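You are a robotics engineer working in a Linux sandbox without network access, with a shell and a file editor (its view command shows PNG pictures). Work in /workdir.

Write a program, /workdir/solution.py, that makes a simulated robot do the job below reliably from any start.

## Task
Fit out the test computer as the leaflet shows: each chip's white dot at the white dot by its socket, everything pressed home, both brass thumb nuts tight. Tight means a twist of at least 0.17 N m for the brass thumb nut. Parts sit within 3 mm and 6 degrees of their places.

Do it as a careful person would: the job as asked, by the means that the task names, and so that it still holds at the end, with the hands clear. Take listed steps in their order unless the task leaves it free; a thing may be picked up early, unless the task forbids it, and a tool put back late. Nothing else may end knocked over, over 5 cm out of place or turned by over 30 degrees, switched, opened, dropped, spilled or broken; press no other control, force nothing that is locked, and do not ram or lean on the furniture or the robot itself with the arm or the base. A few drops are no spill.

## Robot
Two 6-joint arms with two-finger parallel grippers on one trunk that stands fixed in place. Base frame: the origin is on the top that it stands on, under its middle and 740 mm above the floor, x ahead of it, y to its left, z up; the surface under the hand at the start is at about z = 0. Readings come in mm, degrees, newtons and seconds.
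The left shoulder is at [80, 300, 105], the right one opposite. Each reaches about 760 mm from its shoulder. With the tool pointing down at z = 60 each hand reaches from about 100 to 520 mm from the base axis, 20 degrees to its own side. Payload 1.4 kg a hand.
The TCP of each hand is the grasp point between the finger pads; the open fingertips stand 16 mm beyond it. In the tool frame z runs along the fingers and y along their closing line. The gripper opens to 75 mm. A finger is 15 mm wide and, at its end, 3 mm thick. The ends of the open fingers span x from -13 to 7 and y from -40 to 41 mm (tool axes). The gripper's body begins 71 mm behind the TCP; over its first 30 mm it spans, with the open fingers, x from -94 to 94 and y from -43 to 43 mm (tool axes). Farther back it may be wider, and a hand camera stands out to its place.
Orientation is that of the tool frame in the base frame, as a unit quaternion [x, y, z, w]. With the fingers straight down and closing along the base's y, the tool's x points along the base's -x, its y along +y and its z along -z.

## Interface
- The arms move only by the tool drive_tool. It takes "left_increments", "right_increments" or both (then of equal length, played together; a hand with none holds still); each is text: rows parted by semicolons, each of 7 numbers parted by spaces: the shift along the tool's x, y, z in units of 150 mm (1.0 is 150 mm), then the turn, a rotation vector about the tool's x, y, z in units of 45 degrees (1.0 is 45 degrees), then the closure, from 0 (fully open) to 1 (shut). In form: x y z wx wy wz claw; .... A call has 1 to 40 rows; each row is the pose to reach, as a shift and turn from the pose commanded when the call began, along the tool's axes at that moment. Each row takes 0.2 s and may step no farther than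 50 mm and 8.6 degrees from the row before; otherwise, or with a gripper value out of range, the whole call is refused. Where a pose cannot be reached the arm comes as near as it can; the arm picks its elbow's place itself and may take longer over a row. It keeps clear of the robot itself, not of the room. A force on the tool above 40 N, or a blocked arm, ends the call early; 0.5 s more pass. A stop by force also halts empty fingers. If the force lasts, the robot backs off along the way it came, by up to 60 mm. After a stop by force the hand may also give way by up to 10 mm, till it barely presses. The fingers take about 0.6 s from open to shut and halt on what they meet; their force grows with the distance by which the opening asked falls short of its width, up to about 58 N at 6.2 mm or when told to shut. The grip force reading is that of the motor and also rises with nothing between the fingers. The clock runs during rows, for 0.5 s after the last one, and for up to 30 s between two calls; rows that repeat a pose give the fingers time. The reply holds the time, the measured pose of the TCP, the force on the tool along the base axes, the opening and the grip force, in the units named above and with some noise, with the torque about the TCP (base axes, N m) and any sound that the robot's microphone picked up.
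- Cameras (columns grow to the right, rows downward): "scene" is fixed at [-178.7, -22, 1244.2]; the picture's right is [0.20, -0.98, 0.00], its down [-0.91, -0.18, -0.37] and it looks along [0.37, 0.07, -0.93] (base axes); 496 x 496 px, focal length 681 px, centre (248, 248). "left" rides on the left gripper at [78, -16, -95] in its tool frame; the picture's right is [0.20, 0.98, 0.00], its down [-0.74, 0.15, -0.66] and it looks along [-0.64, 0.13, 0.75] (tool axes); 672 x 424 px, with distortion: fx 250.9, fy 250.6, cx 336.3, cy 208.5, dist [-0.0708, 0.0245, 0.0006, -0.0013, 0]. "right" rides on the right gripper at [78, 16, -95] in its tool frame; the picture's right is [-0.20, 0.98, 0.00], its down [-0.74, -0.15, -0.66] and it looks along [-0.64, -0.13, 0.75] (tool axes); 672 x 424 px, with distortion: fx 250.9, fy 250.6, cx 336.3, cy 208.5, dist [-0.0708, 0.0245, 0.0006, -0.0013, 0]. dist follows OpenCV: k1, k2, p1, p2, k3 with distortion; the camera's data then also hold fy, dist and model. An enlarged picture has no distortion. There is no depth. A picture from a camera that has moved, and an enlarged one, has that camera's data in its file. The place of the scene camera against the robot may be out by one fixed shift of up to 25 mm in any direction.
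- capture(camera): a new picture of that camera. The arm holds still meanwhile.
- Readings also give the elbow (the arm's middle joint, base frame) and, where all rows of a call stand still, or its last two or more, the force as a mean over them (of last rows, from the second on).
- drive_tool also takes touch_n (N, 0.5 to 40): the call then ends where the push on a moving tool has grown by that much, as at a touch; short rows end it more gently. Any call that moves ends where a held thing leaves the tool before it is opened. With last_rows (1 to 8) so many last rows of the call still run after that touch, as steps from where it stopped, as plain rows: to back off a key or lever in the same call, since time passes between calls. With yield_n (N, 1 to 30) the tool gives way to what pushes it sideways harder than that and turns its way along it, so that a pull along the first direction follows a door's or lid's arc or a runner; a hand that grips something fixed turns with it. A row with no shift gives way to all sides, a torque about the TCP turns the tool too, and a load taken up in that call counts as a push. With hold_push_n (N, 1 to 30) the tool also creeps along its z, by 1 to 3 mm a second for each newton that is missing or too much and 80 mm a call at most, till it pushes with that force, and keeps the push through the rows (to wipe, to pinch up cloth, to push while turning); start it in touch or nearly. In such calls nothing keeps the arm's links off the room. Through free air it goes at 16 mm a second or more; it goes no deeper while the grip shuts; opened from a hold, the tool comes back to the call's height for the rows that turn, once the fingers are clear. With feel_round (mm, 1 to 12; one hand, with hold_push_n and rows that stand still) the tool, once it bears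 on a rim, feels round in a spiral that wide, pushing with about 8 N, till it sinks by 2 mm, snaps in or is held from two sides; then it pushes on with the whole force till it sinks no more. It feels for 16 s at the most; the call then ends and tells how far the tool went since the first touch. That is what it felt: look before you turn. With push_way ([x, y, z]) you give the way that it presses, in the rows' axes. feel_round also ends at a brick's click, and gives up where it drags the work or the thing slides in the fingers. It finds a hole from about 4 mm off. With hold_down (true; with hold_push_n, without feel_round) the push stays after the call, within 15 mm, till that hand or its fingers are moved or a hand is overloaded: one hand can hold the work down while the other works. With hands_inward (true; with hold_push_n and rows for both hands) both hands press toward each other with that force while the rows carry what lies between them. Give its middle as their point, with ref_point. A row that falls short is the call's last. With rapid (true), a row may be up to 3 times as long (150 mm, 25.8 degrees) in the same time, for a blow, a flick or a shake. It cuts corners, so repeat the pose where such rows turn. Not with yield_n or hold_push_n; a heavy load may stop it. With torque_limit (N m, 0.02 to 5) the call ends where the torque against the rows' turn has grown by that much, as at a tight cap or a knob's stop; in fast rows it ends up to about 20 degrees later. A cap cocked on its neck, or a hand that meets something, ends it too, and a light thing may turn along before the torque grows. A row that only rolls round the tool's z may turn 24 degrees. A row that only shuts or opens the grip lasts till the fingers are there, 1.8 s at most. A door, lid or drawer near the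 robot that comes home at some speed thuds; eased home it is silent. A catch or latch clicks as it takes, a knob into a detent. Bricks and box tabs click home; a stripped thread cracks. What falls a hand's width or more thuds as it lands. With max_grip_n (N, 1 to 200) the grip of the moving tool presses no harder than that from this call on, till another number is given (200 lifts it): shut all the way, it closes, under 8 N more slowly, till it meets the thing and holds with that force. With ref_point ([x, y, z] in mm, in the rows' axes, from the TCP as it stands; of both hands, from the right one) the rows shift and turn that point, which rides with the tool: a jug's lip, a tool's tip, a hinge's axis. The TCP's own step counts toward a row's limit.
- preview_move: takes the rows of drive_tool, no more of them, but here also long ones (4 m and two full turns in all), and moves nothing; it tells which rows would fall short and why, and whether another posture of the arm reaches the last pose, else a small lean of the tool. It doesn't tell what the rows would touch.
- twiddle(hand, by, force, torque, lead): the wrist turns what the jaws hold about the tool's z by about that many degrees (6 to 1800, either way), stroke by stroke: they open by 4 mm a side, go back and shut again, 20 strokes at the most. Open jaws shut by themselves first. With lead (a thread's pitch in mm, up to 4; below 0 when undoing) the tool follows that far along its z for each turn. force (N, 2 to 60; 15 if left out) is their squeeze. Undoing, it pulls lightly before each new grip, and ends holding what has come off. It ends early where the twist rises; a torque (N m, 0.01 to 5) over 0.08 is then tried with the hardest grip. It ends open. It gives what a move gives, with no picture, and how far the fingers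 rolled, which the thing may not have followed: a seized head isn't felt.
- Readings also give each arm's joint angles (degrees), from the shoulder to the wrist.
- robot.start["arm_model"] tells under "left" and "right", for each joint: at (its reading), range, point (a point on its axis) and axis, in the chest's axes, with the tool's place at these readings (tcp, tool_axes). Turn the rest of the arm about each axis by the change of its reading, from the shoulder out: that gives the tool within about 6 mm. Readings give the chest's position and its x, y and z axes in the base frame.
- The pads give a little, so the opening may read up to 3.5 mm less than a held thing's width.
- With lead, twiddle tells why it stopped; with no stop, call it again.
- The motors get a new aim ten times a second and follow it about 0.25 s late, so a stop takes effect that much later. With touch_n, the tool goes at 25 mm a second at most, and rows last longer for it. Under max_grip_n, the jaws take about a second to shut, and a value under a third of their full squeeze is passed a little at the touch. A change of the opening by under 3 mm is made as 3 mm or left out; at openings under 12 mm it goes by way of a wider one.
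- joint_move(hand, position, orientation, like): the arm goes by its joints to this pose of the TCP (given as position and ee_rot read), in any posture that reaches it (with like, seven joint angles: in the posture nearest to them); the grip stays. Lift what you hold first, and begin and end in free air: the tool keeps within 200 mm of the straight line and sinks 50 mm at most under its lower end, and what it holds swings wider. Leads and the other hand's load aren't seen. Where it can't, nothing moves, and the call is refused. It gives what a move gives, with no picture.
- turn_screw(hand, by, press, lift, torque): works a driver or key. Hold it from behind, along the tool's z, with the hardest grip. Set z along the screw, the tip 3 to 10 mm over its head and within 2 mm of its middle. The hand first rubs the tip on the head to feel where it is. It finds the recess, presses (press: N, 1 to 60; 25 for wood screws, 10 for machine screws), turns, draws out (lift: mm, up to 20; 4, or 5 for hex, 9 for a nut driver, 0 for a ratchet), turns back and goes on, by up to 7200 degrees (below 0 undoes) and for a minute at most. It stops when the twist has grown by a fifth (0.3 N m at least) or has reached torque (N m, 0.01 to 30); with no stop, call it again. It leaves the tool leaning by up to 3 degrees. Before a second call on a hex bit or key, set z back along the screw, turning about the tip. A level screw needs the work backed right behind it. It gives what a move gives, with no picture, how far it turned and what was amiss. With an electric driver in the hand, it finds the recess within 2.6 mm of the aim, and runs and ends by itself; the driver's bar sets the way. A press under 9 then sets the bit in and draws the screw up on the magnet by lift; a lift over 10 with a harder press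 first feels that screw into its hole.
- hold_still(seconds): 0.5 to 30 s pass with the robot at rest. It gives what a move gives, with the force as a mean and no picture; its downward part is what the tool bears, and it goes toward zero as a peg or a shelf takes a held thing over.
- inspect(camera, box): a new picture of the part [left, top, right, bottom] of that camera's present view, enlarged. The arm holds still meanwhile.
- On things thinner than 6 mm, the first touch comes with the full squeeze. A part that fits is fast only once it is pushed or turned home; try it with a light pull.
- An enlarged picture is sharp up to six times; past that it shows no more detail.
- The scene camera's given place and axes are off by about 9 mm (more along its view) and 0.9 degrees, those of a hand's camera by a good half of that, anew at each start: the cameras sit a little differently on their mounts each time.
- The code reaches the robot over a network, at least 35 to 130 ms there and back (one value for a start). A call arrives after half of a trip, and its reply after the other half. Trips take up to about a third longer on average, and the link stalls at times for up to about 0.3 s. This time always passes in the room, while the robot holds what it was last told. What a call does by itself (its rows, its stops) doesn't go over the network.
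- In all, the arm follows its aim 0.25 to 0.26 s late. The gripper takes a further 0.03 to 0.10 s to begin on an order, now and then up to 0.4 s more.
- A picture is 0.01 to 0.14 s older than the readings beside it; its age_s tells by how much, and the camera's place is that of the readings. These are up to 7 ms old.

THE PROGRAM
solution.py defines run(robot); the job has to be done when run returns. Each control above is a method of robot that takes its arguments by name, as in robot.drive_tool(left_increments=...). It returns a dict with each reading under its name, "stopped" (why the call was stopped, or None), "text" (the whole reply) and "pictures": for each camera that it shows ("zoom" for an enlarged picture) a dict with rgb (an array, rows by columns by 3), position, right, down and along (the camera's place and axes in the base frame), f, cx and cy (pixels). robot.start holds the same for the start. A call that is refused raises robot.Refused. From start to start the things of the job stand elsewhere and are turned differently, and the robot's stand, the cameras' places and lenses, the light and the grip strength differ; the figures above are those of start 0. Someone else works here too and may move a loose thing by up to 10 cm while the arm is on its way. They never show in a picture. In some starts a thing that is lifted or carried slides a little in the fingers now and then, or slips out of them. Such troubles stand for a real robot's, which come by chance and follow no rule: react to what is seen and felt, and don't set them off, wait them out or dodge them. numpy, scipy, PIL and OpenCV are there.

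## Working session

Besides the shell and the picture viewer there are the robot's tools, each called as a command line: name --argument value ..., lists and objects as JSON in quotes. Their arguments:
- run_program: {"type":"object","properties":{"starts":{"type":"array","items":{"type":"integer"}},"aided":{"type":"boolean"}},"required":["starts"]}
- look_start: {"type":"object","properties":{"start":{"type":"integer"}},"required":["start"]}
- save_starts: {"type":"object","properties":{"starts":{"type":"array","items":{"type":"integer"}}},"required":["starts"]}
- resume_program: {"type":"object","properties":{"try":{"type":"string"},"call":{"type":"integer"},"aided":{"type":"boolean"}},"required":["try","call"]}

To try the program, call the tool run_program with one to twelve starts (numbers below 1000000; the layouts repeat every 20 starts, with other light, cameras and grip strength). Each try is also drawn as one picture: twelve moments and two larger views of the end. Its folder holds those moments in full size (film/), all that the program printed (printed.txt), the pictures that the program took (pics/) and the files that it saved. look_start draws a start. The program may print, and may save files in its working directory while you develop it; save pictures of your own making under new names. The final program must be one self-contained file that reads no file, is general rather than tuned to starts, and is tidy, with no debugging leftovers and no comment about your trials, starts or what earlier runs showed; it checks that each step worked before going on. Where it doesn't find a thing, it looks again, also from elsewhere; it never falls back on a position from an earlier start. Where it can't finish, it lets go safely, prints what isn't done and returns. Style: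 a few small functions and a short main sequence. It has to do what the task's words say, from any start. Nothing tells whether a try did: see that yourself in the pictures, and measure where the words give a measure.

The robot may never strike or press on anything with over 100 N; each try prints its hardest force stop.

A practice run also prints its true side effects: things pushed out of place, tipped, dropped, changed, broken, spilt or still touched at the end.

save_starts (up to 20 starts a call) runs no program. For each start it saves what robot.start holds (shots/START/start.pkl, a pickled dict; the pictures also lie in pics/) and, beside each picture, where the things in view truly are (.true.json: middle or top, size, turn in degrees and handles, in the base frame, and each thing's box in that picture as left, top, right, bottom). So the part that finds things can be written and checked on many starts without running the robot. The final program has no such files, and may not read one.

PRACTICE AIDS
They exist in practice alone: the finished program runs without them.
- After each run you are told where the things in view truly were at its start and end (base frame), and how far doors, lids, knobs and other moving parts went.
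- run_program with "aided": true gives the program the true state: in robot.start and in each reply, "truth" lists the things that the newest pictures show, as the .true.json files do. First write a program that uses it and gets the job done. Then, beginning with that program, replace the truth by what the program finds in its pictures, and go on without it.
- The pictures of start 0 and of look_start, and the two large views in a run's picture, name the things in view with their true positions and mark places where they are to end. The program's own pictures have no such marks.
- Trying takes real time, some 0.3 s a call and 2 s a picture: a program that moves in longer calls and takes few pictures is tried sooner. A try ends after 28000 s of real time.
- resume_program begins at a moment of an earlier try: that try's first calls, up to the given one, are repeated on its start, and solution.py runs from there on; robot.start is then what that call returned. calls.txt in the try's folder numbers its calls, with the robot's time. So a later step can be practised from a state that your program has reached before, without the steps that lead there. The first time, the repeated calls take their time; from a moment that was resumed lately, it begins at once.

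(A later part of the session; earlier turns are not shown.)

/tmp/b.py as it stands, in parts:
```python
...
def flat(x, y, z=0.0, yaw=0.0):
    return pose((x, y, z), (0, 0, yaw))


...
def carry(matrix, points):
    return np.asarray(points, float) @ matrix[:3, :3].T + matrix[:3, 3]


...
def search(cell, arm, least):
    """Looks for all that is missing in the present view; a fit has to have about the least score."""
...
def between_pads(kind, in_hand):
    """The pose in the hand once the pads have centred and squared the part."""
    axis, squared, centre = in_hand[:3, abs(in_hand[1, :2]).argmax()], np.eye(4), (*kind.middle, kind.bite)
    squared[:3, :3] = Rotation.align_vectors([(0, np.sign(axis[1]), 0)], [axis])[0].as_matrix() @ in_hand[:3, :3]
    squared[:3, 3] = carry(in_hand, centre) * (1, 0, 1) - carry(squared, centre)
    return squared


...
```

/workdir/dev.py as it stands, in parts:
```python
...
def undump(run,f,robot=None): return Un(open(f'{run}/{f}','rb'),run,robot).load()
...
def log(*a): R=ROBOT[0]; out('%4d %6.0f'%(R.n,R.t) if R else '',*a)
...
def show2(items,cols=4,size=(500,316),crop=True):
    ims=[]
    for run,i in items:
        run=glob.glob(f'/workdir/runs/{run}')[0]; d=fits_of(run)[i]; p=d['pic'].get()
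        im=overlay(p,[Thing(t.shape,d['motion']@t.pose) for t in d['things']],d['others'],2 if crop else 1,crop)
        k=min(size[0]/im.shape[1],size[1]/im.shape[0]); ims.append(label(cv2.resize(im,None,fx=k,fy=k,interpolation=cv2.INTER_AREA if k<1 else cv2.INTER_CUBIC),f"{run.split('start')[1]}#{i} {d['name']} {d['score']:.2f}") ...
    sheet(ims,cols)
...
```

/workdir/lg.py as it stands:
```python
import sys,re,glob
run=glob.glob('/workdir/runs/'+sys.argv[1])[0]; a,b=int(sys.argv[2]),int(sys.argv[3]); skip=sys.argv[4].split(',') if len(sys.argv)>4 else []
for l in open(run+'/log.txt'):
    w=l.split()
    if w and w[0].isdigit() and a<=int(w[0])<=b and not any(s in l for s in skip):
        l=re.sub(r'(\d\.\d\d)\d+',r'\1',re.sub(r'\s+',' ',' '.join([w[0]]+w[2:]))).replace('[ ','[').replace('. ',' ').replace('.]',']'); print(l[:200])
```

```bash
cd /workdir && cat t83.py; sed -n 1,200p dev.py
```

```text
from dev import *
from collections import defaultdict
D=defaultdict(list)
for run in sorted(glob.glob('runs/066_*')):
    F=undump(run,'fits.pkl'); slid=False; last=None
    for i,d in enumerate(F):
        if d['name']!=last and d['by']=='see_held': slid=False; last=d['name']
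        if d['by']=='see_held' and d['tries']==4:
            if F[i+1]['score']>d['score']+0.15: slid=True
            if slid: continue
            P=d['things'][0].pose; g=gap(inv(d['frame'])@P,inv(d['frame'])@d['motion']@P)
            D[d['name']].append((d['score'],*g,int(run.split('start')[1])))
        if d['by']=='stays': slid=False
for k,v in D.items():
    v=np.array(v); g=v[v[:,0]>0.75]; print(k,len(v),len(g),'score',np.percentile(v[:,0],(10,50,90)),'mean',g[:,1:7].mean(0),'sd',g[:,1:7].std(0),'max|y|',abs(g[:,2]).max().round(2))
    if 'card' in k: print('   ',{int(s):np.median(v[v[:,-1]==s][:,[0,2,4]],axis=0).round(2).tolist() for s in set(v[:,-1])})
"""development harness: wraps the robot, logs every fit"""
import core, io, traceback
from core import *
G=core.__dict__
def shape_names():
    return _shape_names()
@functools.cache
def _shape_names():
    N={}
    for k,v in G.items():
        if isinstance(v,(Shape,G.get('Kind',Shape))): N[id(v)]=(k,)
        if hasattr(v,'shape') and isinstance(v.shape,Shape): N[id(v.shape)]=(k,'shape')
        if k in('FINGERS','CARDS','COVER'):
            for kk,vv in (enumerate(v.values()) if k=='COVER' else v.items() if isinstance(v,dict) else enumerate(v)):
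                N[id(vv)]=(k,'[]',kk)
                if hasattr(vv,'shape'): N[id(vv.shape)]=(k,'[]s',kk)
    return N
class Pk(pickle.Pickler):
    def __init__(s,f): super().__init__(f); s.N=shape_names()
    def persistent_id(s,o):
        if isinstance(o,Robot): return ('robot',)
        if type(o).__name__=='Picture' and not getattr(o,'_raw',0): return ('pic',getattr(o,'call',0),getattr(o,'cam','left'),o.pose,o.given,getattr(o,'tint',1.0))
        return s.N.get(id(o))
class Un(pickle.Unpickler):
    def __init__(s,f,run,robot=None): super().__init__(f); s.run=run; s.robot=robot; s.cache={}
    def persistent_load(s,p):
        if p[0]=='robot': return s.robot
        if p[0]=='pic': return LazyPic(s.run,*p[1:]) if s.robot is None else LazyPic(s.run,*p[1:]).get()
        v=G[p[0]]
        if p[0]=='COVER': v=list(v.values())
        return v if len(p)==1 else v.shape if p[1]=='shape' else v[p[2]] if p[1]=='[]' else v[p[2]].shape
@functools.cache
def pic_index(run): return [(f[:-5]+'.png',json.load(open(f))) for f in sorted(glob.glob(f'{run}/pics/*_*.json')) if 'true' not in f]
def pic_file(run,cam,given,call):
    if not call:
        f=f'{run}/pics/000_{cam}.png'
        return f if os.path.exists(f) else sorted(glob.glob(f"/workdir/runs/*_start{run.split('_start')[1]}/pics/000_{cam}.png"))[0]
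    L=[(f,d) for f,d in pic_index(run) if f.endswith(cam+'.png') and abs(np.array(d['position'])-given[:3,3]).max()<.01 and abs(np.array(d['along'])-given[:3,2]).max()<2e-4]
    if isinstance(call,tuple): L=[(f,d) for f,d in L if (d['f'],d['cx'],d['cy'],d.get('age_s'))==call[1:]]
    if not L:
        for other in sorted(glob.glob(f"/workdir/runs/*_start{run.split('_start')[1]}"))[::-1]:
            if os.path.basename(other)<os.path.basename(run): return pic_file(other,cam,given,call)
    return L[0][0]
class LazyPic:
    def __init__(s,*a): s.a=a; s.call=a[1]
    def get(s):
        run,call,cam,P,given,tint=s.a; f=pic_file(run,cam,given,call)
        d=json.load(open(f[:-4]+'.json')); d['rgb']=cv2.imread(f)[...,::-1].copy(); p=Picture(d,tint); p.pose,p.given=P,given; p.call,p.cam,p.tint=call,cam,tint; return p
def dump(o,f):
    with open(f,'wb') as h: Pk(h).dump(o)
def undump(run,f,robot=None): return Un(open(f'{run}/{f}','rb'),run,robot).load()
class Robot:
    def __init__(s,r): s.r=r; s.start=r.start; s.Refused=r.Refused; s.n=0; s.p=0; s.t=0; s.real=0; s.truth=r.start.get('truth')
    def __getattr__(s,name):
        def call(**kw):
            t=time.time(); s.n+=1; s.p+=1+(name=='inspect'); o=getattr(s.r,name)(**kw); s.real+=time.time()-t; s.t=o.get('t',s.t); s.last=o
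            for c,p in o.get('pictures',{}).items(): p['call'],p['cam']=(s.n,p['f'],p['cx'],p['cy'],p.get('age_s')),c
            if o.get('truth'): s.truth=o['truth']
            if o.get('stopped') or 'out of reach' in o.get('text','') or (name in ('twiddle',) or 'feel_round' in kw) or 'ound' in o.get('text',''):
                log('  REPLY',name,{k:v for k,v in kw.items() if 'incr' not in k},'|',o.get('stopped'),'|',' / '.join(l for l in o['text'].split('\n') if not any(l.strip().startswith(w) for w in SKIP))[:420])
            return o
        return call
SKIP=('t:','left_','right_','chest','stopped')
ROBOT=[None]; FITS=[]
def log(*a): R=ROBOT[0]; out('%4d %6.0f'%(R.n,R.t) if R else '',*a)
G['log']=log
_init=Picture.__init__
def init(s,data,tint=1.0):
    _init(s,data,tint); s.given=s.pose; s.call=data.get('call',0); s.cam=data.get('cam','scene' if data['rgb'].shape[1]==496 else 'left'); s.tint=tint
Picture.__init__=init
_fit=fit
def name_of(t): return getattr(getattr(t,'kind',None),'name',None) or (shape_names().get(id(t.shape)) or ('?',))[0]
def fit(picture,things,others,doubt,frame=None,tries=1,enough=0.75):
    t=time.time(); f=_fit(picture,things,others,doubt,frame,tries,enough)
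    if ROBOT[0] and not (sys._getframe(1).f_code.co_name=='find_stock' and f.score<0.5):
        cp=lambda L:[Thing(x.shape,x.pose.copy()) for x in L]
        FITS.append(dict(pic=picture,things=cp(things),others=cp(others),doubt=doubt,frame=frame,tries=tries,enough=enough,motion=f.motion,score=f.score,count=f.count,name=name_of(things[0]),by=sys._getframe(1).f_code.co_name))
        log('   fit#%d'%(len(FITS)-1),FITS[-1]['by'],FITS[-1]['name'],'%.2f n=%d'%(f.score,f.count),gap(things[0].pose,f.motion@things[0].pose).round(1),'%.1fs'%(time.time()-t))
        FITS[-1]['pic']=light(picture)
    return f
_seated=seated_pose; SEATED=[]
def seated_pose(views,part,seat):
    r=_seated(views,part,seat)
    if ROBOT[0]:
        cp=lambda L:[Thing(x.shape,x.pose.copy()) for x in L]
        if len(views)==2: SEATED.append(None)
        SEATED[-1]=([(light(p),cp(o)) for p,o in views],part.kind,seat,r,truth(part.kind.name.split()[0].lower()))
        FITS.append(dict(pic=light(views[-1][0]),things=[Thing(part.shape,seat)],others=cp(views[-1][1]),doubt=None,frame=None,tries=0,enough=0,motion=r[0]@inv(seat),score=r[1],count=0,name=part.kind.name,by='seated'))
        log('   fit#%d'%(len(FITS)-1),'seated',len(SEATED)-1)
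    return r
G['seated_pose']=seated_pose
def log_views(views,part,f):
    if ROBOT[0]:
        cp=lambda L:[Thing(x.shape,x.pose.copy()) for x in L]
        for p,o in views:
            FITS.append(dict(pic=light(p),things=cp([part]),others=cp(o),doubt=None,frame=None,tries=0,enough=0,motion=f.motion,score=f.score,count=f.count,name=part.kind.name,by='joint'))
            log('   fit#%d'%(len(FITS)-1),'joint %.2f n=%d'%(f.score,f.count))
G['log_views']=log_views
def light(p):
    q=Picture.__new__(Picture); q.__dict__={k:v for k,v in p.__dict__.items() if k not in('log','rgb')}; return q
G['fit']=fit
CELL=[None]; _cinit=Cell.__init__
def cinit(s,*a): _cinit(s,*a); CELL[0]=s
Cell.__init__=cinit
_route=route
def route(arm,goal,relief,load=None):
    try: return _route(arm,goal,relief,load)
    except Trouble: log('NO ROUTE',arm.side,arm.joints+arm.offsets,goal); raise
G['route']=route
DRIVES=[]; _drive=Arm.drive
def drive(s,path,**kw):
    ok=_drive(s,path,**kw); DRIVES.append(dict(n=ROBOT[0].n,side=s.side,told=s.inverse(s.told),joints=s.joints,force=s.force,torque=np.array(s.reply[s.side+'_wrist_torque']),kw=kw,ok=ok,offsets=s.offsets.copy())); held_truth(s); return ok
Arm.drive=drive
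LASTH=[None]
def held_truth(a):
    p=a.held
    if not p or not ROBOT[0].truth: LASTH[0]=None; return
    P=a.forward(a.joints+a.offsets); c=carry(P@p.in_hand,(p.kind.shape.bounds[:,0].min(0)+p.kind.shape.bounds[:,1].max(0))/2)
    T=[t for t in ROBOT[0].truth if p.kind.name.split()[0].lower() in t['name'] and norm(t['centre']-c)<40 and 'holder' not in t['name'] and 'rack' not in t['name']]
    if T:
        t=min(T,key=lambda t:norm(t['centre']-c)); log('      held',(t['centre']-c).round(0),'tilt',t['tilt'],'est %.0f'%np.degrees(np.arccos((P@p.in_hand)[2,2])),'w',a.width,'F',a.force)
def truth(name):
    return [(t['centre'],t['foot_top_z'],t['yaw'],t['tilt']) for t in (ROBOT[0].truth or []) if name in t['name']]
G['truth']=truth
def checkpoint(): dump(CELL[0],'cell_%d.pkl'%ROBOT[0].n); log('CHECKPOINT')
def resume(robot,run,n):
    run='/workdir/runs/'+run; robot.n=n; cell=CELL[0]=undump(run,'cell_%d.pkl'%n,robot)
    cell.misses=[]; cell.searched=getattr(cell,'searched',set()); cell.dropped=[]; cell.setbacks=0; cell.chance=np.random.default_rng(0)
    for p in cell.parts: p.home=p.holder is cell.board
    for a in cell.arms: a.read(robot.start); a.drift=getattr(a,'drift',np.eye(4))
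    return cell
def side_view(cell,arm,name):
    other=cell.arms[arm is cell.arms[0]]; part=arm.held
    T=flat(270,-110 if arm.side=='right' else 110,135)@pose(turn=(0,170,0)); cell.travel(arm,arm.inverse(T)); part.pose=arm.tool@part.in_hand
    target=carry(part.pose,(0,0,part.kind.height/3)); J,st=viewpoints(other,target,(260,),Relief(cell.things(part)+[Thing(ROOM,cell.board.pose)])); C=other.forward(J)@other.mount
    k=np.argmax(abs((C[:,:3,3]-target)@part.pose[:3,1])/norm(C[:,:3,3]-target,axis=1)-norm(C[:,:3,3]-target,axis=1)/1000)
    home=other.inverse(other.told); other.drive(other.sweep([J[k]-other.offsets])); p=other.look(corners_of(part,20)); dump((light(p),part,arm.fingers(arm.tool)),name+'.pkl'); other.drive(other.sweep([home]))
def harness(robot,body):
    R=ROBOT[0]=Robot(robot); t=time.time(); c=time.process_time()
    try: body(R)
    except Exception: s=traceback.format_exc(); log(s); print(s[-700:])
    finally:
        dump(FITS,'fits.pkl'); dump(DRIVES,'drives.pkl'); dump(SEATED,'seated.pkl'); dump(CELL[0],'cell.pkl'); print('calls',R.n,'robot s %.0f real %.0f (in calls %.0f) cpu %.0f'%(R.t,time.time()-t,R.real,time.process_time()-c))
def show(run,idx,cols=3,size=(560,354),crop=False,f='/workdir/v/a.png',refit=False):
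    F=undump(run,'fits.pkl'); ims=[]
    for i in idx:
        d=F[i]; p=d['pic'].get(); m,s=d['motion'],d['score']
        if refit: r=_fit(p,d['things'],d['others'],d['doubt'],d['frame'],d['tries'],d['enough']); m,s=r.motion,r.score
        ims.append(label(overlay(p,[Thing(t.shape,m@t.pose) for t in d['things']],d['others'],2 if size[0]>680 or crop else 1,crop),f"#{i} c{p.call[0] if p.call else 0} {d['name']} {s:.2f}"))
    sheet(ims,cols,f,size)
def true_pose(t):
    c=np.array(t['centre']); return flat(c[0],c[1],t['foot_top_z'][0],t['yaw'])
KINDS={'processor chip':PROCESSOR,'video chip':VIDEO,'test rom chip':ROM,'clock chip':CLOCK,'heat sink':SINK,'blade fuse':FUSE,'memory module':MEMORY,'red plug-in card':CARDS[0],'yellow plug-in card':CARDS[1],'blue plug-in card':CARDS[2],'card clamp bar':BAR,'brass thumb nut':NUT}
def setup6(robot,arms=('left',)):
    cell=Cell(robot); cell.board.pose=find_board(cell.scene,[],(300,100),450,(10,10,.3,.1,.1,4))[1]
    for arm in cell.arms:
        if arm.side in arms:
            cell.calibrate(arm)
            if len(arms)>1: park(cell,arm)
    C=cell.board.pose@inv(flat(315,30,0,-90))@flat(0,2)
    return parts6(cell)
def parts6(cell):
    C=cell.board.pose@inv(flat(315,30,0,-90))@flat(0,2)
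    tray,rack=cell.holders=[Thing(TRAY,C@flat(248,262,0,-93)@flat(6.5,23.7)),Thing(RACK,C@flat(240,-208,0,-89)@flat(2.5,0))]
    L=[(PROCESSOR,flat(203,226,11.5,-93)),(VIDEO,flat(295,262,11.5,87)),(ROM,flat(251,290,11.5,-93)),(ROM,flat(207,300,11.5,87)),(CLOCK,flat(248,222,11.5,-93)),(SINK,flat(459,330,0,49)),(BAR,flat(451,63,0,92)),(NUT,flat(456,-52)),(NUT,flat(434,-195))]
    L+=[(LYING_FUSE,flat(x,y,0,a+90)@flat(-8.3,0)) for x,y,a in ((151,112,65),(147,27,143))]
    cell.parts=[Part(k,C@T,tray if i<5 else None) for i,(k,T) in enumerate(L)]
    cell.parts+=[Part(MEMORY,rack.pose@pose((0,-95+28*k,7.5),(2,0,0)),rack) for k in range(4)]+[Part(CARDS[c],rack.pose@pose((0,25+34*k,7.5),(1.5,0,0)),rack) for k,c in enumerate((0,2,1))]
    return cell
def park(cell,arm): cell.travel(arm,np.array([0,-20,85,70,90,0.]))
def show2(items,cols=4,size=(500,316),crop=True):
    ims=[]
    for run,i in items:
        run=glob.glob(f'/workdir/runs/{run}')[0]; d=fits_of(run)[i]; p=d['pic'].get()
        im=overlay(p,[Thing(t.shape,d['motion']@t.pose) for t in d['things']],d['others'],2 if crop else 1,crop)
        k=min(size[0]/im.shape[1],size[1]/im.shape[0]); ims.append(label(cv2.resize(im,None,fx=k,fy=k,interpolation=cv2.INTER_AREA if k<1 else cv2.INTER_CUBIC),f"{run.split('start')[1]}#{i} {d['name']} {d['score']:.2f}"))
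    sheet(ims,cols)
@functools.cache
def fits_of(run): return undump(run,'fits.pkl')
```

```bash
cd /workdir && cat src/f_cell.py; cat old/sol_full.py
```

```text
# ---------------------------------------------------------------- the cell

def corners_of(thing, margin=0.0):
    low, high = thing.shape.bounds[:, 0].min(0) - margin, thing.shape.bounds[:, 1].max(0) + margin
    return carry(thing.pose, list(itertools.product(*zip(low, high))))


def within(part, thing, margin):
    """Which points of the part lie in the box round the thing, widened by this margin."""
    points, bounds = carry(inv(thing.pose) @ part.pose, part.kind.skin), thing.shape.bounds
    return np.all((points > bounds[:, 0].min(0) - margin) & (points < bounds[:, 1].max(0) + margin), axis=1)


def table_tint(picture, board):
    """The colour cast of a picture, from the table round the board."""
    around = [(u, v, 0) for u in range(-380, 381, 20) for v in range(-300, 191, 20) if abs(u) > 135 or abs(v) > 115]
    pixels = picture.pixels(carry(board, around))
    colours = picture.sample(pixels[None])[0][picture.holds(pixels)]
    like = likeness(colours, TABLE)
    tint = np.median(np.exp(colours[like >= np.median(like)]) - DARK, axis=0) / TABLE[:3]
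    return tint / tint.mean()


def find_board(picture, others, middle, span, doubt):
    """The board's pose as this picture has it, and the score of that."""
    best = 0.0, None
    for _, place in itertools.islice(spot(picture, BOARD, flat(*middle, 0, -90), span, 4, 30), 3):
        found = fit(picture, [Thing(BOARD, place)], others, doubt, tries=10, enough=0.65)
        best = max(best, (found.score, found.motion @ place), key=lambda pair: pair[0])
        if best[0] > 0.6:
            break
    return best


class Cell:
    """The two arms and all that is known of the things on the table."""

    def __init__(self, robot):
        self.robot, self.arms = robot, [Arm(robot, side) for side in ("left", "right")]
        self.board, self.holders, self.parts, self.sightings = Thing(BOARD, None), [], [], []
        self.searched, self.active, self.setbacks, self.chance = set(), self.arms[0], 0, np.random.default_rng(0)
        self.scene, self.misses, self.dropped = Picture(robot.start["pictures"]["scene"]), [], []

    def things(self, *without):
        return [thing for thing in [self.board, *self.holders, *self.parts] if thing.pose is not None and thing not in without]

    def relief(self, *without):
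        """What the arms have to keep clear of, with room for tray and rack as long as they have not been found."""
        fixed = [Thing(ROOM, self.board.pose), Thing(STANDS, np.eye(4))] + [Thing(CLUTTER, self.board.pose)] * (len(self.holders) < 2)
        return Relief(self.things(self.active.held, *without) + fixed)

    def shift(self, thing, motion):
        """Moves a thing on the table, with the parts that are in it, by the level share of this motion."""
        moved = motion @ thing.pose
        motion = flat(*moved[:2, 3], thing.pose[2, 3], heading(motion[:, 0])) @ pose(-thing.pose[:3, 3])
        for part in self.contents(thing):
            part.pose, part.seen_from = motion @ part.pose, None if part.seen_from is None else carry(motion, part.seen_from)
        thing.pose = motion @ thing.pose
        return motion

    def contents(self, thing):
        """The parts that stand in a thing, or lie on or against it."""
        return [part for part in self.parts if part.holder is thing or (
            part.holder is None and part not in (thing, self.active.held) and within(part, thing, 4).any())]

    def travel(self, arm, joints):
        load = None if arm.held is None else carry(arm.held.in_hand, arm.held.kind.skin)
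        stops = route(arm, reachable(joints), self.relief(), load)
        arm.drift = np.eye(4)
        if not arm.drive(arm.sweep([stop - arm.offsets for stop in stops])) or norm(gap(arm.tool, arm.forward(joints))[:3]) > 25:
            raise Trouble("the arm was stopped on its way")

    def try_travel(self, arm, joints):
        with contextlib.suppress(Trouble):
            self.travel(arm, joints)
            return True
        return False

    def look_elsewhere(self, arm, point, along, distances=(200, 260)):
        """Takes the camera to some other place nearby from which it sees this point, if it can along this line."""
        joints, sights = viewpoints(arm, point, distances, self.relief())
        away = norm(joints - arm.joints, axis=1)
        order = np.argsort(away / 100 + 3 * (away < 20) - 2 * abs(sights @ along) + self.chance.random(len(joints)) / 2)
        any(self.try_travel(arm, joints[k]) for k in order[:3])

    def other(self, arm):
        return self.arms[arm is self.arms[0]]

    def take_up(self, arm):
        """Gets the other arm out of this one's way."""
        self.park(self.other(arm))
        self.active = arm

    def park(self, arm):
        if abs(arm.joints + arm.offsets - PARKED).max() > 6:
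            self.travel(arm, PARKED)

    def calibrate(self, arm):
        """Looks at the board and the fingers in many postures, and solves for joint offsets and camera mount."""
        self.take_up(arm)
        targets = carry(self.board.pose, [(u, v, PCB) for u, v in ((0, 0), (-60, -30), (60, -30), (40, 40))])
        relief = self.relief()
        views = [viewpoints(arm, target, (190, 250, 330), relief)[0] for target in targets]
        choices, taken, seen = np.concatenate(views), [], 0
        cameras = arm.forward(choices) @ arm.mount
        merit = cameras[:, 2, 3] - 2 * norm(np.cross(cameras[:, :3, 3] - targets[0], cameras[:, :3, :3] @ (0, -0.3, 0.95)), axis=1)
        for _ in range(20):
            taken.append(choices[merit.argmax()])
            merit = norm((choices[:, None] - taken) * (1.5, 1, 1, 1, 1.5, 0.5), axis=2).min(1)
            if not self.try_travel(arm, taken[-1]):
                continue
            if seen < 4:
                arm.grip((OPENING, 45, 20, 60)[seen])
            if self.sight_board(arm, seen):
                seen += 1
                if seen <= 4:
                    self.sight_fingers(arm)
            if seen >= 9:
                arm.calibrated = True
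                return
        raise Trouble(f"the {arm.side} camera does not find the board")

    def sight_board(self, arm, seen):
        picture = arm.look(corners_of(self.board, 10 if seen else 150))
        others = arm.hand(picture) + self.things(self.board)
        if seen:
            doubt = (8, 8, 8, 2, 2, 2) if seen < 4 else (3, 3, 3, 0.8, 0.8, 0.8)
            place = self.board.pose
        else:
            doubt, (_, place) = (3, 3, 3, 1, 1, 1), find_board(picture, others, self.board.pose[:2, 3], 220, (8, 8, 8, 2.5, 2.5, 4))
            if place is None:
                return False
        found = fit(picture, [Thing(BOARD, place)], others, doubt, picture.pose, tries=12, enough=0.65)
        if found.score < 0.5 or found.count < 80:
            return False
        if not seen:
            arm.tint = table_tint(picture, found.motion @ place)
        self.add_sighting(arm, picture, found, place, (0.7, 0.7, 0.7, 0.2, 0.2, 0.2))
        return True

    def sight_fingers(self, arm):
        picture = arm.look(carry(arm.tool, list(itertools.product((7,), (-50, 50), (20, -35)))))
        *fingers, palm = arm.hand(picture)
        found = fit(picture, fingers, [palm] + self.things(), (4, 4, 4, 0.4, 0.4, 0.4), picture.pose, tries=10)
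        if found.score > 0.55:
            self.add_sighting(arm, picture, found, palm.pose @ ROUNDING, (0.1, 0.1, 0.3, 0.02, 0.02, 0.1), False)

    def add_sighting(self, arm, picture, found, place, noise, of_board=True):
        spread = inv(found.weight + 1e-3 * np.eye(6)) + np.diag(np.square(noise))
        seen = inv(picture.pose) @ found.motion @ place
        self.sightings.append((arm, arm.joints, inv(seen), np.linalg.cholesky(inv(spread)).T, of_board))
        self.solve()

    def solve(self):
        """The joint offsets, camera mounts and board pose that suit all sightings best."""
        def misses(values):
            rows = [values[:24] / np.tile([2] * 6 + [4] * 3 + [0.5] * 3, 2)]
            for arm, own in zip(self.arms, values[:24].reshape(2, 12)):
                arm.offsets, arm.camera_error = own[:6], pose(own[6:9], own[9:])
            self.board.pose = flat(*values[24:26], 0, values[26])
            for arm, joints, seen, weight, of_board in self.sightings:
                place = inv(arm.forward(joints + arm.offsets)) @ self.board.pose if of_board else np.eye(4)
                rows.append(weight @ gap(np.eye(4), inv(arm.mount) @ place @ seen))
            return np.concatenate(rows)

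        now = [np.r_[arm.offsets, gap(np.eye(4), arm.camera_error)] for arm in self.arms]
        start = np.r_[now[0], now[1], self.board.pose[:2, 3], heading(self.board.pose[:, 0])]
        misses(least_squares(misses, start, loss="soft_l1", f_scale=2, ftol=1e-4, max_nfev=12).x)
import sys; sys.path.insert(0,'/workdir')
from dev import *
RESUME=None
def body(robot):
    if RESUME: cell=resume(robot,*RESUME)
    else: cell=Cell(robot); set_up(cell); checkpoint()
    done=sum(p.home for p in cell.parts)
    try:
        for k,(kind,place) in list(enumerate(SEATS))[done:]:
            log('STEP',k,kind.name); do_step(cell,kind,place); checkpoint(); done=k+1
    except Trouble as e: print('stopped',e); log('STOPPED',e)
    finally: print('steps done',done)
    stand_back(cell)
def run(robot): harness(robot,body)
```

```bash
cd /workdir && cat > t85.py <<'E'
from dev import *
import re
K={k.name:k for k in (MEMORY,*CARDS,FUSE)}
rows=[]
for run in sorted(glob.glob('runs/069_*')):
    F=undump(run,'fits.pkl'); last=None; lastmiss=None
    for l in open(run+'/log.txt'):
        m=re.search(r'fit#(\d+) see_held',l)
        if m and F[int(m[1])]['tries']==4: last=int(m[1])
        if ' miss ' in l: lastmiss=last; miss=np.array(re.findall(r'-?\d+\.?\d*(?:e-?\d+)?',l.split('miss')[1].split('in hand')[0]),float)
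        if ' pushed ' in l and lastmiss is not None and F[lastmiss]['name'] in K:
            d=F[lastmiss]; kind=K[d['name']]; w=l.split(); proud_,sunk=float(w[4]),float(w[5])
            tool=d['frame']@flat(0,0,-12); P=d['motion']@d['things'][0].pose; H=inv(tool)@P; S=between_pads(kind,H)
            feet=np.array([(-34,0,0),(34,0,0)]) if kind is not FUSE else np.array([(0,0,0),(0,0,0)])
            dy=(carry(H,feet)-carry(S,feet))[:,1]
            rows.append((d['name'],run.split('start')[1],lastmiss,d['score'],dy,sunk)); lastmiss=None
from collections import defaultdict
D=defaultdict(list)
for r in rows: D[r[0]].append(r)
for k,v in D.items():
    print(k,len(v),'fail',sum(r[5]<2 for r in v))
    by=defaultdict(list)
    for r in v: by[r[1]].append('%s%.1f/%.1f'%('X' if r[5]<2 else '',*r[4]))
    for s,x in by.items(): print('  ',s,' '.join(x))
E
python t85.py
```

```text
fuse 30 fail 1
   42 -0.0/-0.0 0.1/0.1
   45 -0.0/-0.0 -0.0/-0.0
   47 0.1/0.1 0.4/0.4
   48 -0.1/-0.1 0.1/0.1 0.1/0.1
   50 0.0/0.0 -0.2/-0.2 0.0/0.0
   52 0.0/0.0 0.1/0.1
   53 -0.0/-0.0 0.0/0.0
   55 0.1/0.1 -0.0/-0.0 0.3/0.3
   57 0.1/0.1 0.0/0.0
   58 -0.7/-0.7 -0.1/-0.1 0.1/0.1
   59 0.1/0.1 -0.2/-0.2 -0.4/-0.4
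   64 X0.1/0.1 0.0/0.0 0.0/0.0
memory module 48 fail 0
   42 0.3/0.3 0.2/0.3 0.1/0.4 -0.3/-0.1
   45 -0.1/-0.2 0.1/0.2 -0.4/-0.2 0.5/0.5
   47 -0.4/0.1 -0.2/0.1 0.4/0.7 -0.3/-0.3
   48 0.3/0.3 0.6/0.1 0.1/-0.3 0.4/0.2
   50 0.2/0.0 -0.4/-0.2 -0.2/-0.4 0.3/0.4
   52 0.0/0.5 0.1/0.3 -0.8/-0.1 -0.7/-0.3
   53 -0.0/-0.1 -0.1/0.0 -0.3/0.0 0.3/-0.5
   55 0.6/0.5 0.1/-0.1 -0.5/-0.7 0.1/0.2
   57 0.0/-0.4 0.4/0.2 -0.3/-0.6 -0.2/0.1
   58 0.4/-0.0 -0.2/-0.6 0.3/-0.3 0.0/-0.1
   59 -0.4/-0.2 0.7/0.9 0.1/0.8 -0.7/-0.8
   64 -0.3/0.0 -0.1/-0.2 0.7/0.4 -0.2/-0.1
red card 12 fail 0
   42 -0.0/-0.2
   45 0.1/-0.2
   47 -0.0/-0.0
   48 0.2/-0.4
   50 0.1/-0.3
   52 0.7/0.2
   53 -0.1/-0.3
   55 0.1/-0.2
   57 0.3/-0.2
   58 0.1/-0.4
   59 -0.0/-0.0
   64 0.1/-0.4
yellow card 12 fail 0
   42 -0.0/-0.2
   45 0.1/-0.2
   47 -0.2/0.0
   48 0.4/-0.2
   50 0.1/-0.4
   52 -0.4/-0.1
   53 0.0/-0.3
   55 0.1/-0.3
   57 0.3/-0.2
   58 0.1/-0.4
   59 -0.0/-0.1
   64 0.0/-0.4
blue card 50 fail 35
   42 -0.0/-0.3
   45 -0.5/-0.1
   47 1.5/0.2
   48 0.3/-0.2
   50 -0.2/-0.5
   52 -0.3/0.1
   53 0.8/0.0
   55 X0.2/0.0 X-1.4/-2.0 X-2.2/-2.7 X-2.7/-3.2 X-2.3/-2.8 X-2.5/-3.0 X-2.5/-3.0 X-2.0/-2.5 X-2.1/-2.4 X-2.7/-2.9 X-2.6/-3.0 X-2.4/-2.9 X-2.8/-3.2 X-2.8/-2.8 X-2.6/-3.0 X-2.5/-3.0 X-2.5/-3.0 X-2.1/-2.8 X-2.5/-3.0 X-2.9/-3.4 X-2.7/-3.2 X-2.0/-2.4 X-1.8/-2.2 -1.7/-2.2
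   57 0.2/-0.4
   58 X-1.9/-2.5 X-2.6/-3.0 X-1.7/-2.2 X-1.9/-2.4 X-2.2/-2.7 -1.5/-2.1 -0.2/-1.0 -0.2/-0.9
   59 X-0.2/-1.2 X-0.5/-1.0 X-0.5/-1.5 X-0.2/-0.5 X-0.7/-1.2 X-0.6/-1.0 -0.7/-1.2 X-0.5/-1.0 -0.3/-0.8
   64 -0.6/-0.5
```

```bash
cd /workdir && python lg.py 069_start59 690 900 "fit#,held [" | cut -c1-170 | grep -v miss | head -60; python lg.py 069_start55 765 815 "fit#" | cut -c1-170 | head -50
```

```text
693 pushed 26 0.31 5.84 [-0.07 0.34 0.18 0.15 0.06 -0.03] [1.2 1 3.3]
698 seen at seat 0.88 -0.82 0.30 [0.08 0.05 -0.83 -0 0.15 -0.05]
698 CHECKPOINT
698 STEP 13 yellow card
698 MOVE yellow card left True grip 1.62 [323.97 35.29 7.49 1.13 -1.31 -98.15] [-7.92 305.6 ] tilt -1.40e-14 [1 0 66]
710 gripped [0.57 0 2.14 -0 0.32 0 ] 0.6
717 SHOWN 0.71 0.69 [-0.2 -0.03 0.5 -0.25 -0.06 -0.05]
734 pushed 26 0.95 6.02 [-0.11 0.55 0.67 0.33 -0.07 -0.09] [-1.8 1.2 2.6]
739 seen at seat 0.93 0.09 0.40 [0.18 0.21 -0.03 0.14 0.01 0.19]
739 CHECKPOINT
739 STEP 14 blue card
739 MOVE blue card left True grip 1.58 [290.86 39.85 7.5 0.6 -0.69 -97.85] [-0.79 300.36] tilt -1.40e-14 [1 0 66]
749 gripped [0.55 -0 0.43 0 0.26 0 ] 0.6
756 SHOWN 0.71 0.84 [0.58 0.15 0.65 -0.35 0.06 0.15]
760 SLID 0.41 0.58
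771 pushed 26 10.59 -0.08 [-0.73 0.62 9.87 0.84 -0.13 -0.16] [0 -1.7 10.4]
777 SHOWN 0.80 0.75 [2.89 0.18 1.65 -0.21 2.67 -0.06]
779 SLID 0.49 0.65
790 pushed 30 11.65 0.09 [-0.04 0.39 11.08 0.67 -0.37 -0.4 ] [-2.3 -1.7 10.6]
796 SHOWN 0.78 0.88 [1.48 1.03 2.41 -0.57 1.08 -0.07]
802 SLID 0.48 0.66
828 pushed 30 12.69 1.75 [-0.5 4.8 11.73 1.08 0.82 1.18] [-2.8 -0.7 17.1]
834 SHOWN 0.59 0.76 [-0.04 -0.14 4.29 0.64 -0.88 -0.26]
836 SLID 0.51 0.74
870 TROUBLE Trouble("the blue card can't be lined up")
876 SHOWN 0.70 0.80 [-0.21 -0.94 4.44 1.5 0.97 -0.05]
892 pushed 26 8.87 0.30 [-1.12 0.22 8.4 0.55 -0.23 -0.32] [-2.4 -1.4 8.6]
898 SHOWN 0.75 0.91 [0.88 -0.6 0.02 0.48 0.57 -0.02]
765 seen at seat 0.95 0.09 0.35 [0.19 0.13 -0.01 0.12 -0.07 0.16]
765 CHECKPOINT
765 STEP 14 blue card
765 MOVE blue card left True grip 1.31 [264.46 77.24 7.49 0.64 -0.64 -93.42] [62.99 311.75] tilt -1.40e-14 [1 0 66]
774 gripped [-1.12 -0 1.64 0 0.42 0 ] 0.7
775 held [-1 -3 -1] tilt 0 est 1 w 0.7 F [-0.5 0.4 -1.7]
777 held [-4 -6 -1] tilt 19 est 19 w 0.7 F [-4.1 2.7 -5.6]
781 SHOWN 0.63 0.71 [2.35 0.18 1.72 -0.01 0.1 0.13]
782 held [7 -9 2] tilt 1 est 0 w 0.7 F [1.7 0.3 1.2]
783 miss [-0.24 4.78 -10.88 -0.03 -0.17 -0.11] in hand [-0.39 0.05 0.01 0.09 0.34 0.01]
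784 held [7 -8 2] tilt 1 est 0 w 0.7 F [0.5 0.7 -0.2]
785 held [7 -8 2] tilt 1 est 0 w 0.7 F [-1.6 0.4 -1.5]
786 held [7 -8 2] tilt 1 est 0 w 0.7 F [-0.9 0.4 -0.1]
787 miss [-0.48 -0.67 -0.54 -0.02 0.24 -0.11] in hand [-0.13 -0.07 0.01 0.04 0.12 -0.03]
788 held [7 -7 2] tilt 1 est 0 w 0.7 F [0.1 0.4 -0.2]
789 miss [0.37 -0.65 -0.56 -0.03 0.06 0.02] in hand [-0.08 -0.1 0.03 0.07 0.07 -0.02]
790 held [8 -9 3] tilt 0 est 1 w 0.7 F [2.8 -0.3 8.4]
791 held [10 -6 9] tilt 1 est 1 w 0.7 F [-2.4 -0.7 25.7]
792 held [8 -9 2] tilt 0 est 1 w 0.7 F [-1.5 -2.1 5.1]
793 pushed 26 7.05 -0.06 [-0.87 0.38 6.52 0.62 -0.29 -0.02] [-1.5 -2.1 5.1]
794 held [8 -8 2] tilt 0 est 1 w 0.7 F [-1.6 -1 -0.3]
795 held [-2 -4 1] tilt 22 est 22 w 0.7 F [-0.9 1.9 -2.2]
799 SHOWN 0.57 0.85 [-2.84 0.05 0.27 0.01 -0.61 0.02]
800 held [7 -7 2] tilt 0 est 0 w 0.7 F [1.7 -0.6 0.7]
801 miss [2.89 4.96 -10.35 0.49 -2 -0.02] in hand [-2.57 -0.41 0.08 -0.12 2.17 -0.08]
802 held [7 -5 2] tilt 2 est 2 w 0.7 F [0.3 1.3 0.1]
803 SLID 0.36 0.52
803 miss [-0.56 0.3 -2.42 1.53 1.28 0.1 ] in hand [0 0 0 -0 -0 0]
804 held [8 -4 -0] tilt 2 est 0 w 0.7 F [-0.2 0.7 0 ]
805 held [8 -4 0] tilt 2 est 0 w 0.7 F [-0.4 0.1 -0.1]
806 held [8 -4 -0] tilt 2 est 0 w 0.7 F [-1 0.4 0.3]
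807 held [8 -5 -0] tilt 2 est 0 w 0.7 F [0.8 0.1 -0.1]
808 miss [-0.85 1.13 -0.14 0.26 0.2 0.22] in hand [-0.03 -0.1 -0 -0.04 -0.01 -0.09]
809 held [8 -4 -0] tilt 2 est 0 w 0.7 F [1.2 1 0.4]
810 held [8 -5 -1] tilt 2 est 0 w 0.7 F [0.1 0 -0.2]
811 held [8 -4 0] tilt 2 est 1 w 0.7 F [-0.5 0.4 0.3]
812 held [9 -4 -1] tilt 2 est 0 w 0.7 F [0.9 1.1 0.9]
813 miss [-0.99 -0.06 -0.6 -0.07 0.06 -0.18] in hand [0.01 -0.12 0 -0.04 -0.01 -0.03]
814 held [8 -4 -0] tilt 2 est 1 w 0.7 F [-0.3 -0.6 0.5]
815 miss [0.48 -0.34 -0.2 -0.01 -0.42 -0.1 ] in hand [-0.33 -0.04 -0.01 -0.04 0.27 -0.07]
```

```bash
cd /workdir && python lg.py 069_start55 778 800 "held [" | grep fit# | cut -c1-150; python lg.py 069_start59 750 780 "held [" | grep fit# | cut -c1-150
```

```text
781 fit#450 show_held blue card 0.70 n=118 [-3.3 -0.7 -8.8 -0.1 0.1 -0.1] 0.1s
781 fit#451 show_held FINGERS 0.72 n=32 [1.1 -0.9 1.9 -0.4 -0.4 -0 ] 1.3s
781 fit#452 joint 0.63 n=205
781 fit#453 joint 0.63 n=205
783 fit#454 sight BOARD 0.84 n=263 [-0 2.7 -0.9 0.2 0.1 -0 ] 0.5s
783 fit#455 see_held blue card 0.45 n=109 [-0.4 0.1 0 0.1 0.3 0 ] 0.3s
783 fit#456 see_held blue card 0.50 n=112 [-0.3 -2.7 2.8 -2.4 -0.1 -0.4] 0.9s
787 fit#457 sight BOARD 0.83 n=268 [-0.2 -0.4 -0 0.1 0 -0 ] 0.2s
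787 fit#458 see_held blue card 0.41 n=108 [-0.1 -0.1 0 0 0.1 -0 ] 0.3s
787 fit#459 see_held blue card 0.42 n=114 [0 0.4 -0.5 0.5 0.1 0 ] 0.9s
789 fit#460 sight BOARD 0.86 n=245 [0.1 -0.4 -0.1 -0.1 0 -0.2] 0.3s
789 fit#461 see_held blue card 0.38 n=112 [-0.1 -0.1 0 0.1 0.1 -0 ] 0.3s
789 fit#462 see_held blue card 0.42 n=115 [0 0.5 -0.3 0.5 0 0 ] 1.4s
793 fit#463 sight BOARD 0.84 n=217 [-0.1 1 -0.3 -0.1 0 0.3] 0.6s
793 fit#464 see_held blue card 0.46 n=110 [-0.2 -0.1 0 0.1 0.2 -0 ] 0.6s
793 fit#465 see_held blue card 0.45 n=107 [-0.1 0.5 -0.4 0.6 0.2 0.1] 1.7s
799 fit#466 show_held blue card 0.75 n=117 [3.9 8.7 -12.5 0.4 -0.6 -0 ] 1.7s
799 fit#467 show_held FINGERS 0.86 n=47 [0 -0 -0.2 -0.1 -0.1 0 ] 2.1s
799 fit#468 joint 0.57 n=153
799 fit#469 joint 0.57 n=153
751 fit#466 stays RACK 0.99 n=441 [-0.4 -0 0.4 -0.1 0.1 0.2] 0.4s
756 fit#467 show_held blue card 0.71 n=135 [-1.6 -0 -12.5 0.9 0.2 0.8] 0.3s
756 fit#468 show_held FINGERS 0.84 n=67 [0.1 -0.1 0.5 -0.3 -0.3 0 ] 2.0s
756 fit#469 joint 0.72 n=204
756 fit#470 joint 0.72 n=204
758 fit#471 sight BOARD 0.78 n=253 [-0.2 3.1 -1.1 0.2 -0 0.2] 0.7s
758 fit#472 see_held blue card 0.52 n=92 [-1.4 -0.4 0.1 -0.1 1.9 1.1] 0.9s
758 fit#473 see_held blue card 0.58 n=91 [-0.6 -2.7 4.1 -2.5 -0 -0.1] 3.3s
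760 fit#474 sight BOARD 0.83 n=241 [0.3 -1 -0.1 -0 -0 -0.3] 0.5s
760 fit#475 see_held blue card 0.41 n=94 [-2.4 -0.4 0.1 -0.1 2.3 0.4] 0.5s
760 fit#476 see_held blue card 0.58 n=86 [-0.7 -3.5 2.9 -3.3 0.2 -0.6] 1.8s
765 fit#477 sight BOARD 0.81 n=222 [-0.4 0.1 0.4 -0.1 0 -0.1] 0.3s
765 fit#478 see_held blue card 0.68 n=86 [-0.2 0.1 0 0.1 -0 -0.3] 0.4s
765 fit#479 see_held blue card 0.67 n=87 [-0.1 0.1 -0.3 0.2 0 -0.3] 1.2s
767 fit#480 sight BOARD 0.82 n=246 [0 -0 -0.2 0 -0.1 0 ] 0.2s
767 fit#481 see_held blue card 0.69 n=108 [-0.2 -0 -0 0 -0 -0.2] 0.2s
767 fit#482 see_held blue card 0.82 n=106 [-0.3 1.2 1.8 1.8 -0.2 0.2] 0.6s
771 fit#483 sight BOARD 0.74 n=260 [0.1 0.7 -0.6 0 0.1 0.2] 0.4s
771 fit#484 see_held blue card 0.67 n=110 [-0.4 0.1 -0 0.1 0.3 -0.2] 0.4s
771 fit#485 see_held blue card 0.81 n=107 [-0.5 1 1.2 1.5 0.1 0.2] 1.7s
777 fit#486 show_held blue card 0.53 n=131 [-3.2 -1 -11 0.8 0.9 0.1] 2.9s
777 fit#487 show_held FINGERS 0.76 n=52 [0.5 -0.5 0.2 -0.7 -0.8 -0 ] 1.5s
777 fit#488 joint 0.80 n=170
777 fit#489 joint 0.80 n=170
779 fit#490 sight BOARD 0.83 n=245 [-0.1 2.5 -1 0.1 0 0 ] 0.3s
779 fit#491 see_held blue card 0.49 n=91 [-1.5 -0.3 0.1 -0.1 1.5 0.5] 0.2s
779 fit#492 see_held blue card 0.66 n=76 [-0.9 -1.2 2.5 -1 0.6 0.2] 0.7s
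```

```bash
cd /workdir && python -c "
from dev import *
show2([('069_start55',i) for i in (451,452,453,455,468,469)]+[('069_start59',i) for i in (469,475,476)],3,(600,420))"
```

```text
(no output)
```

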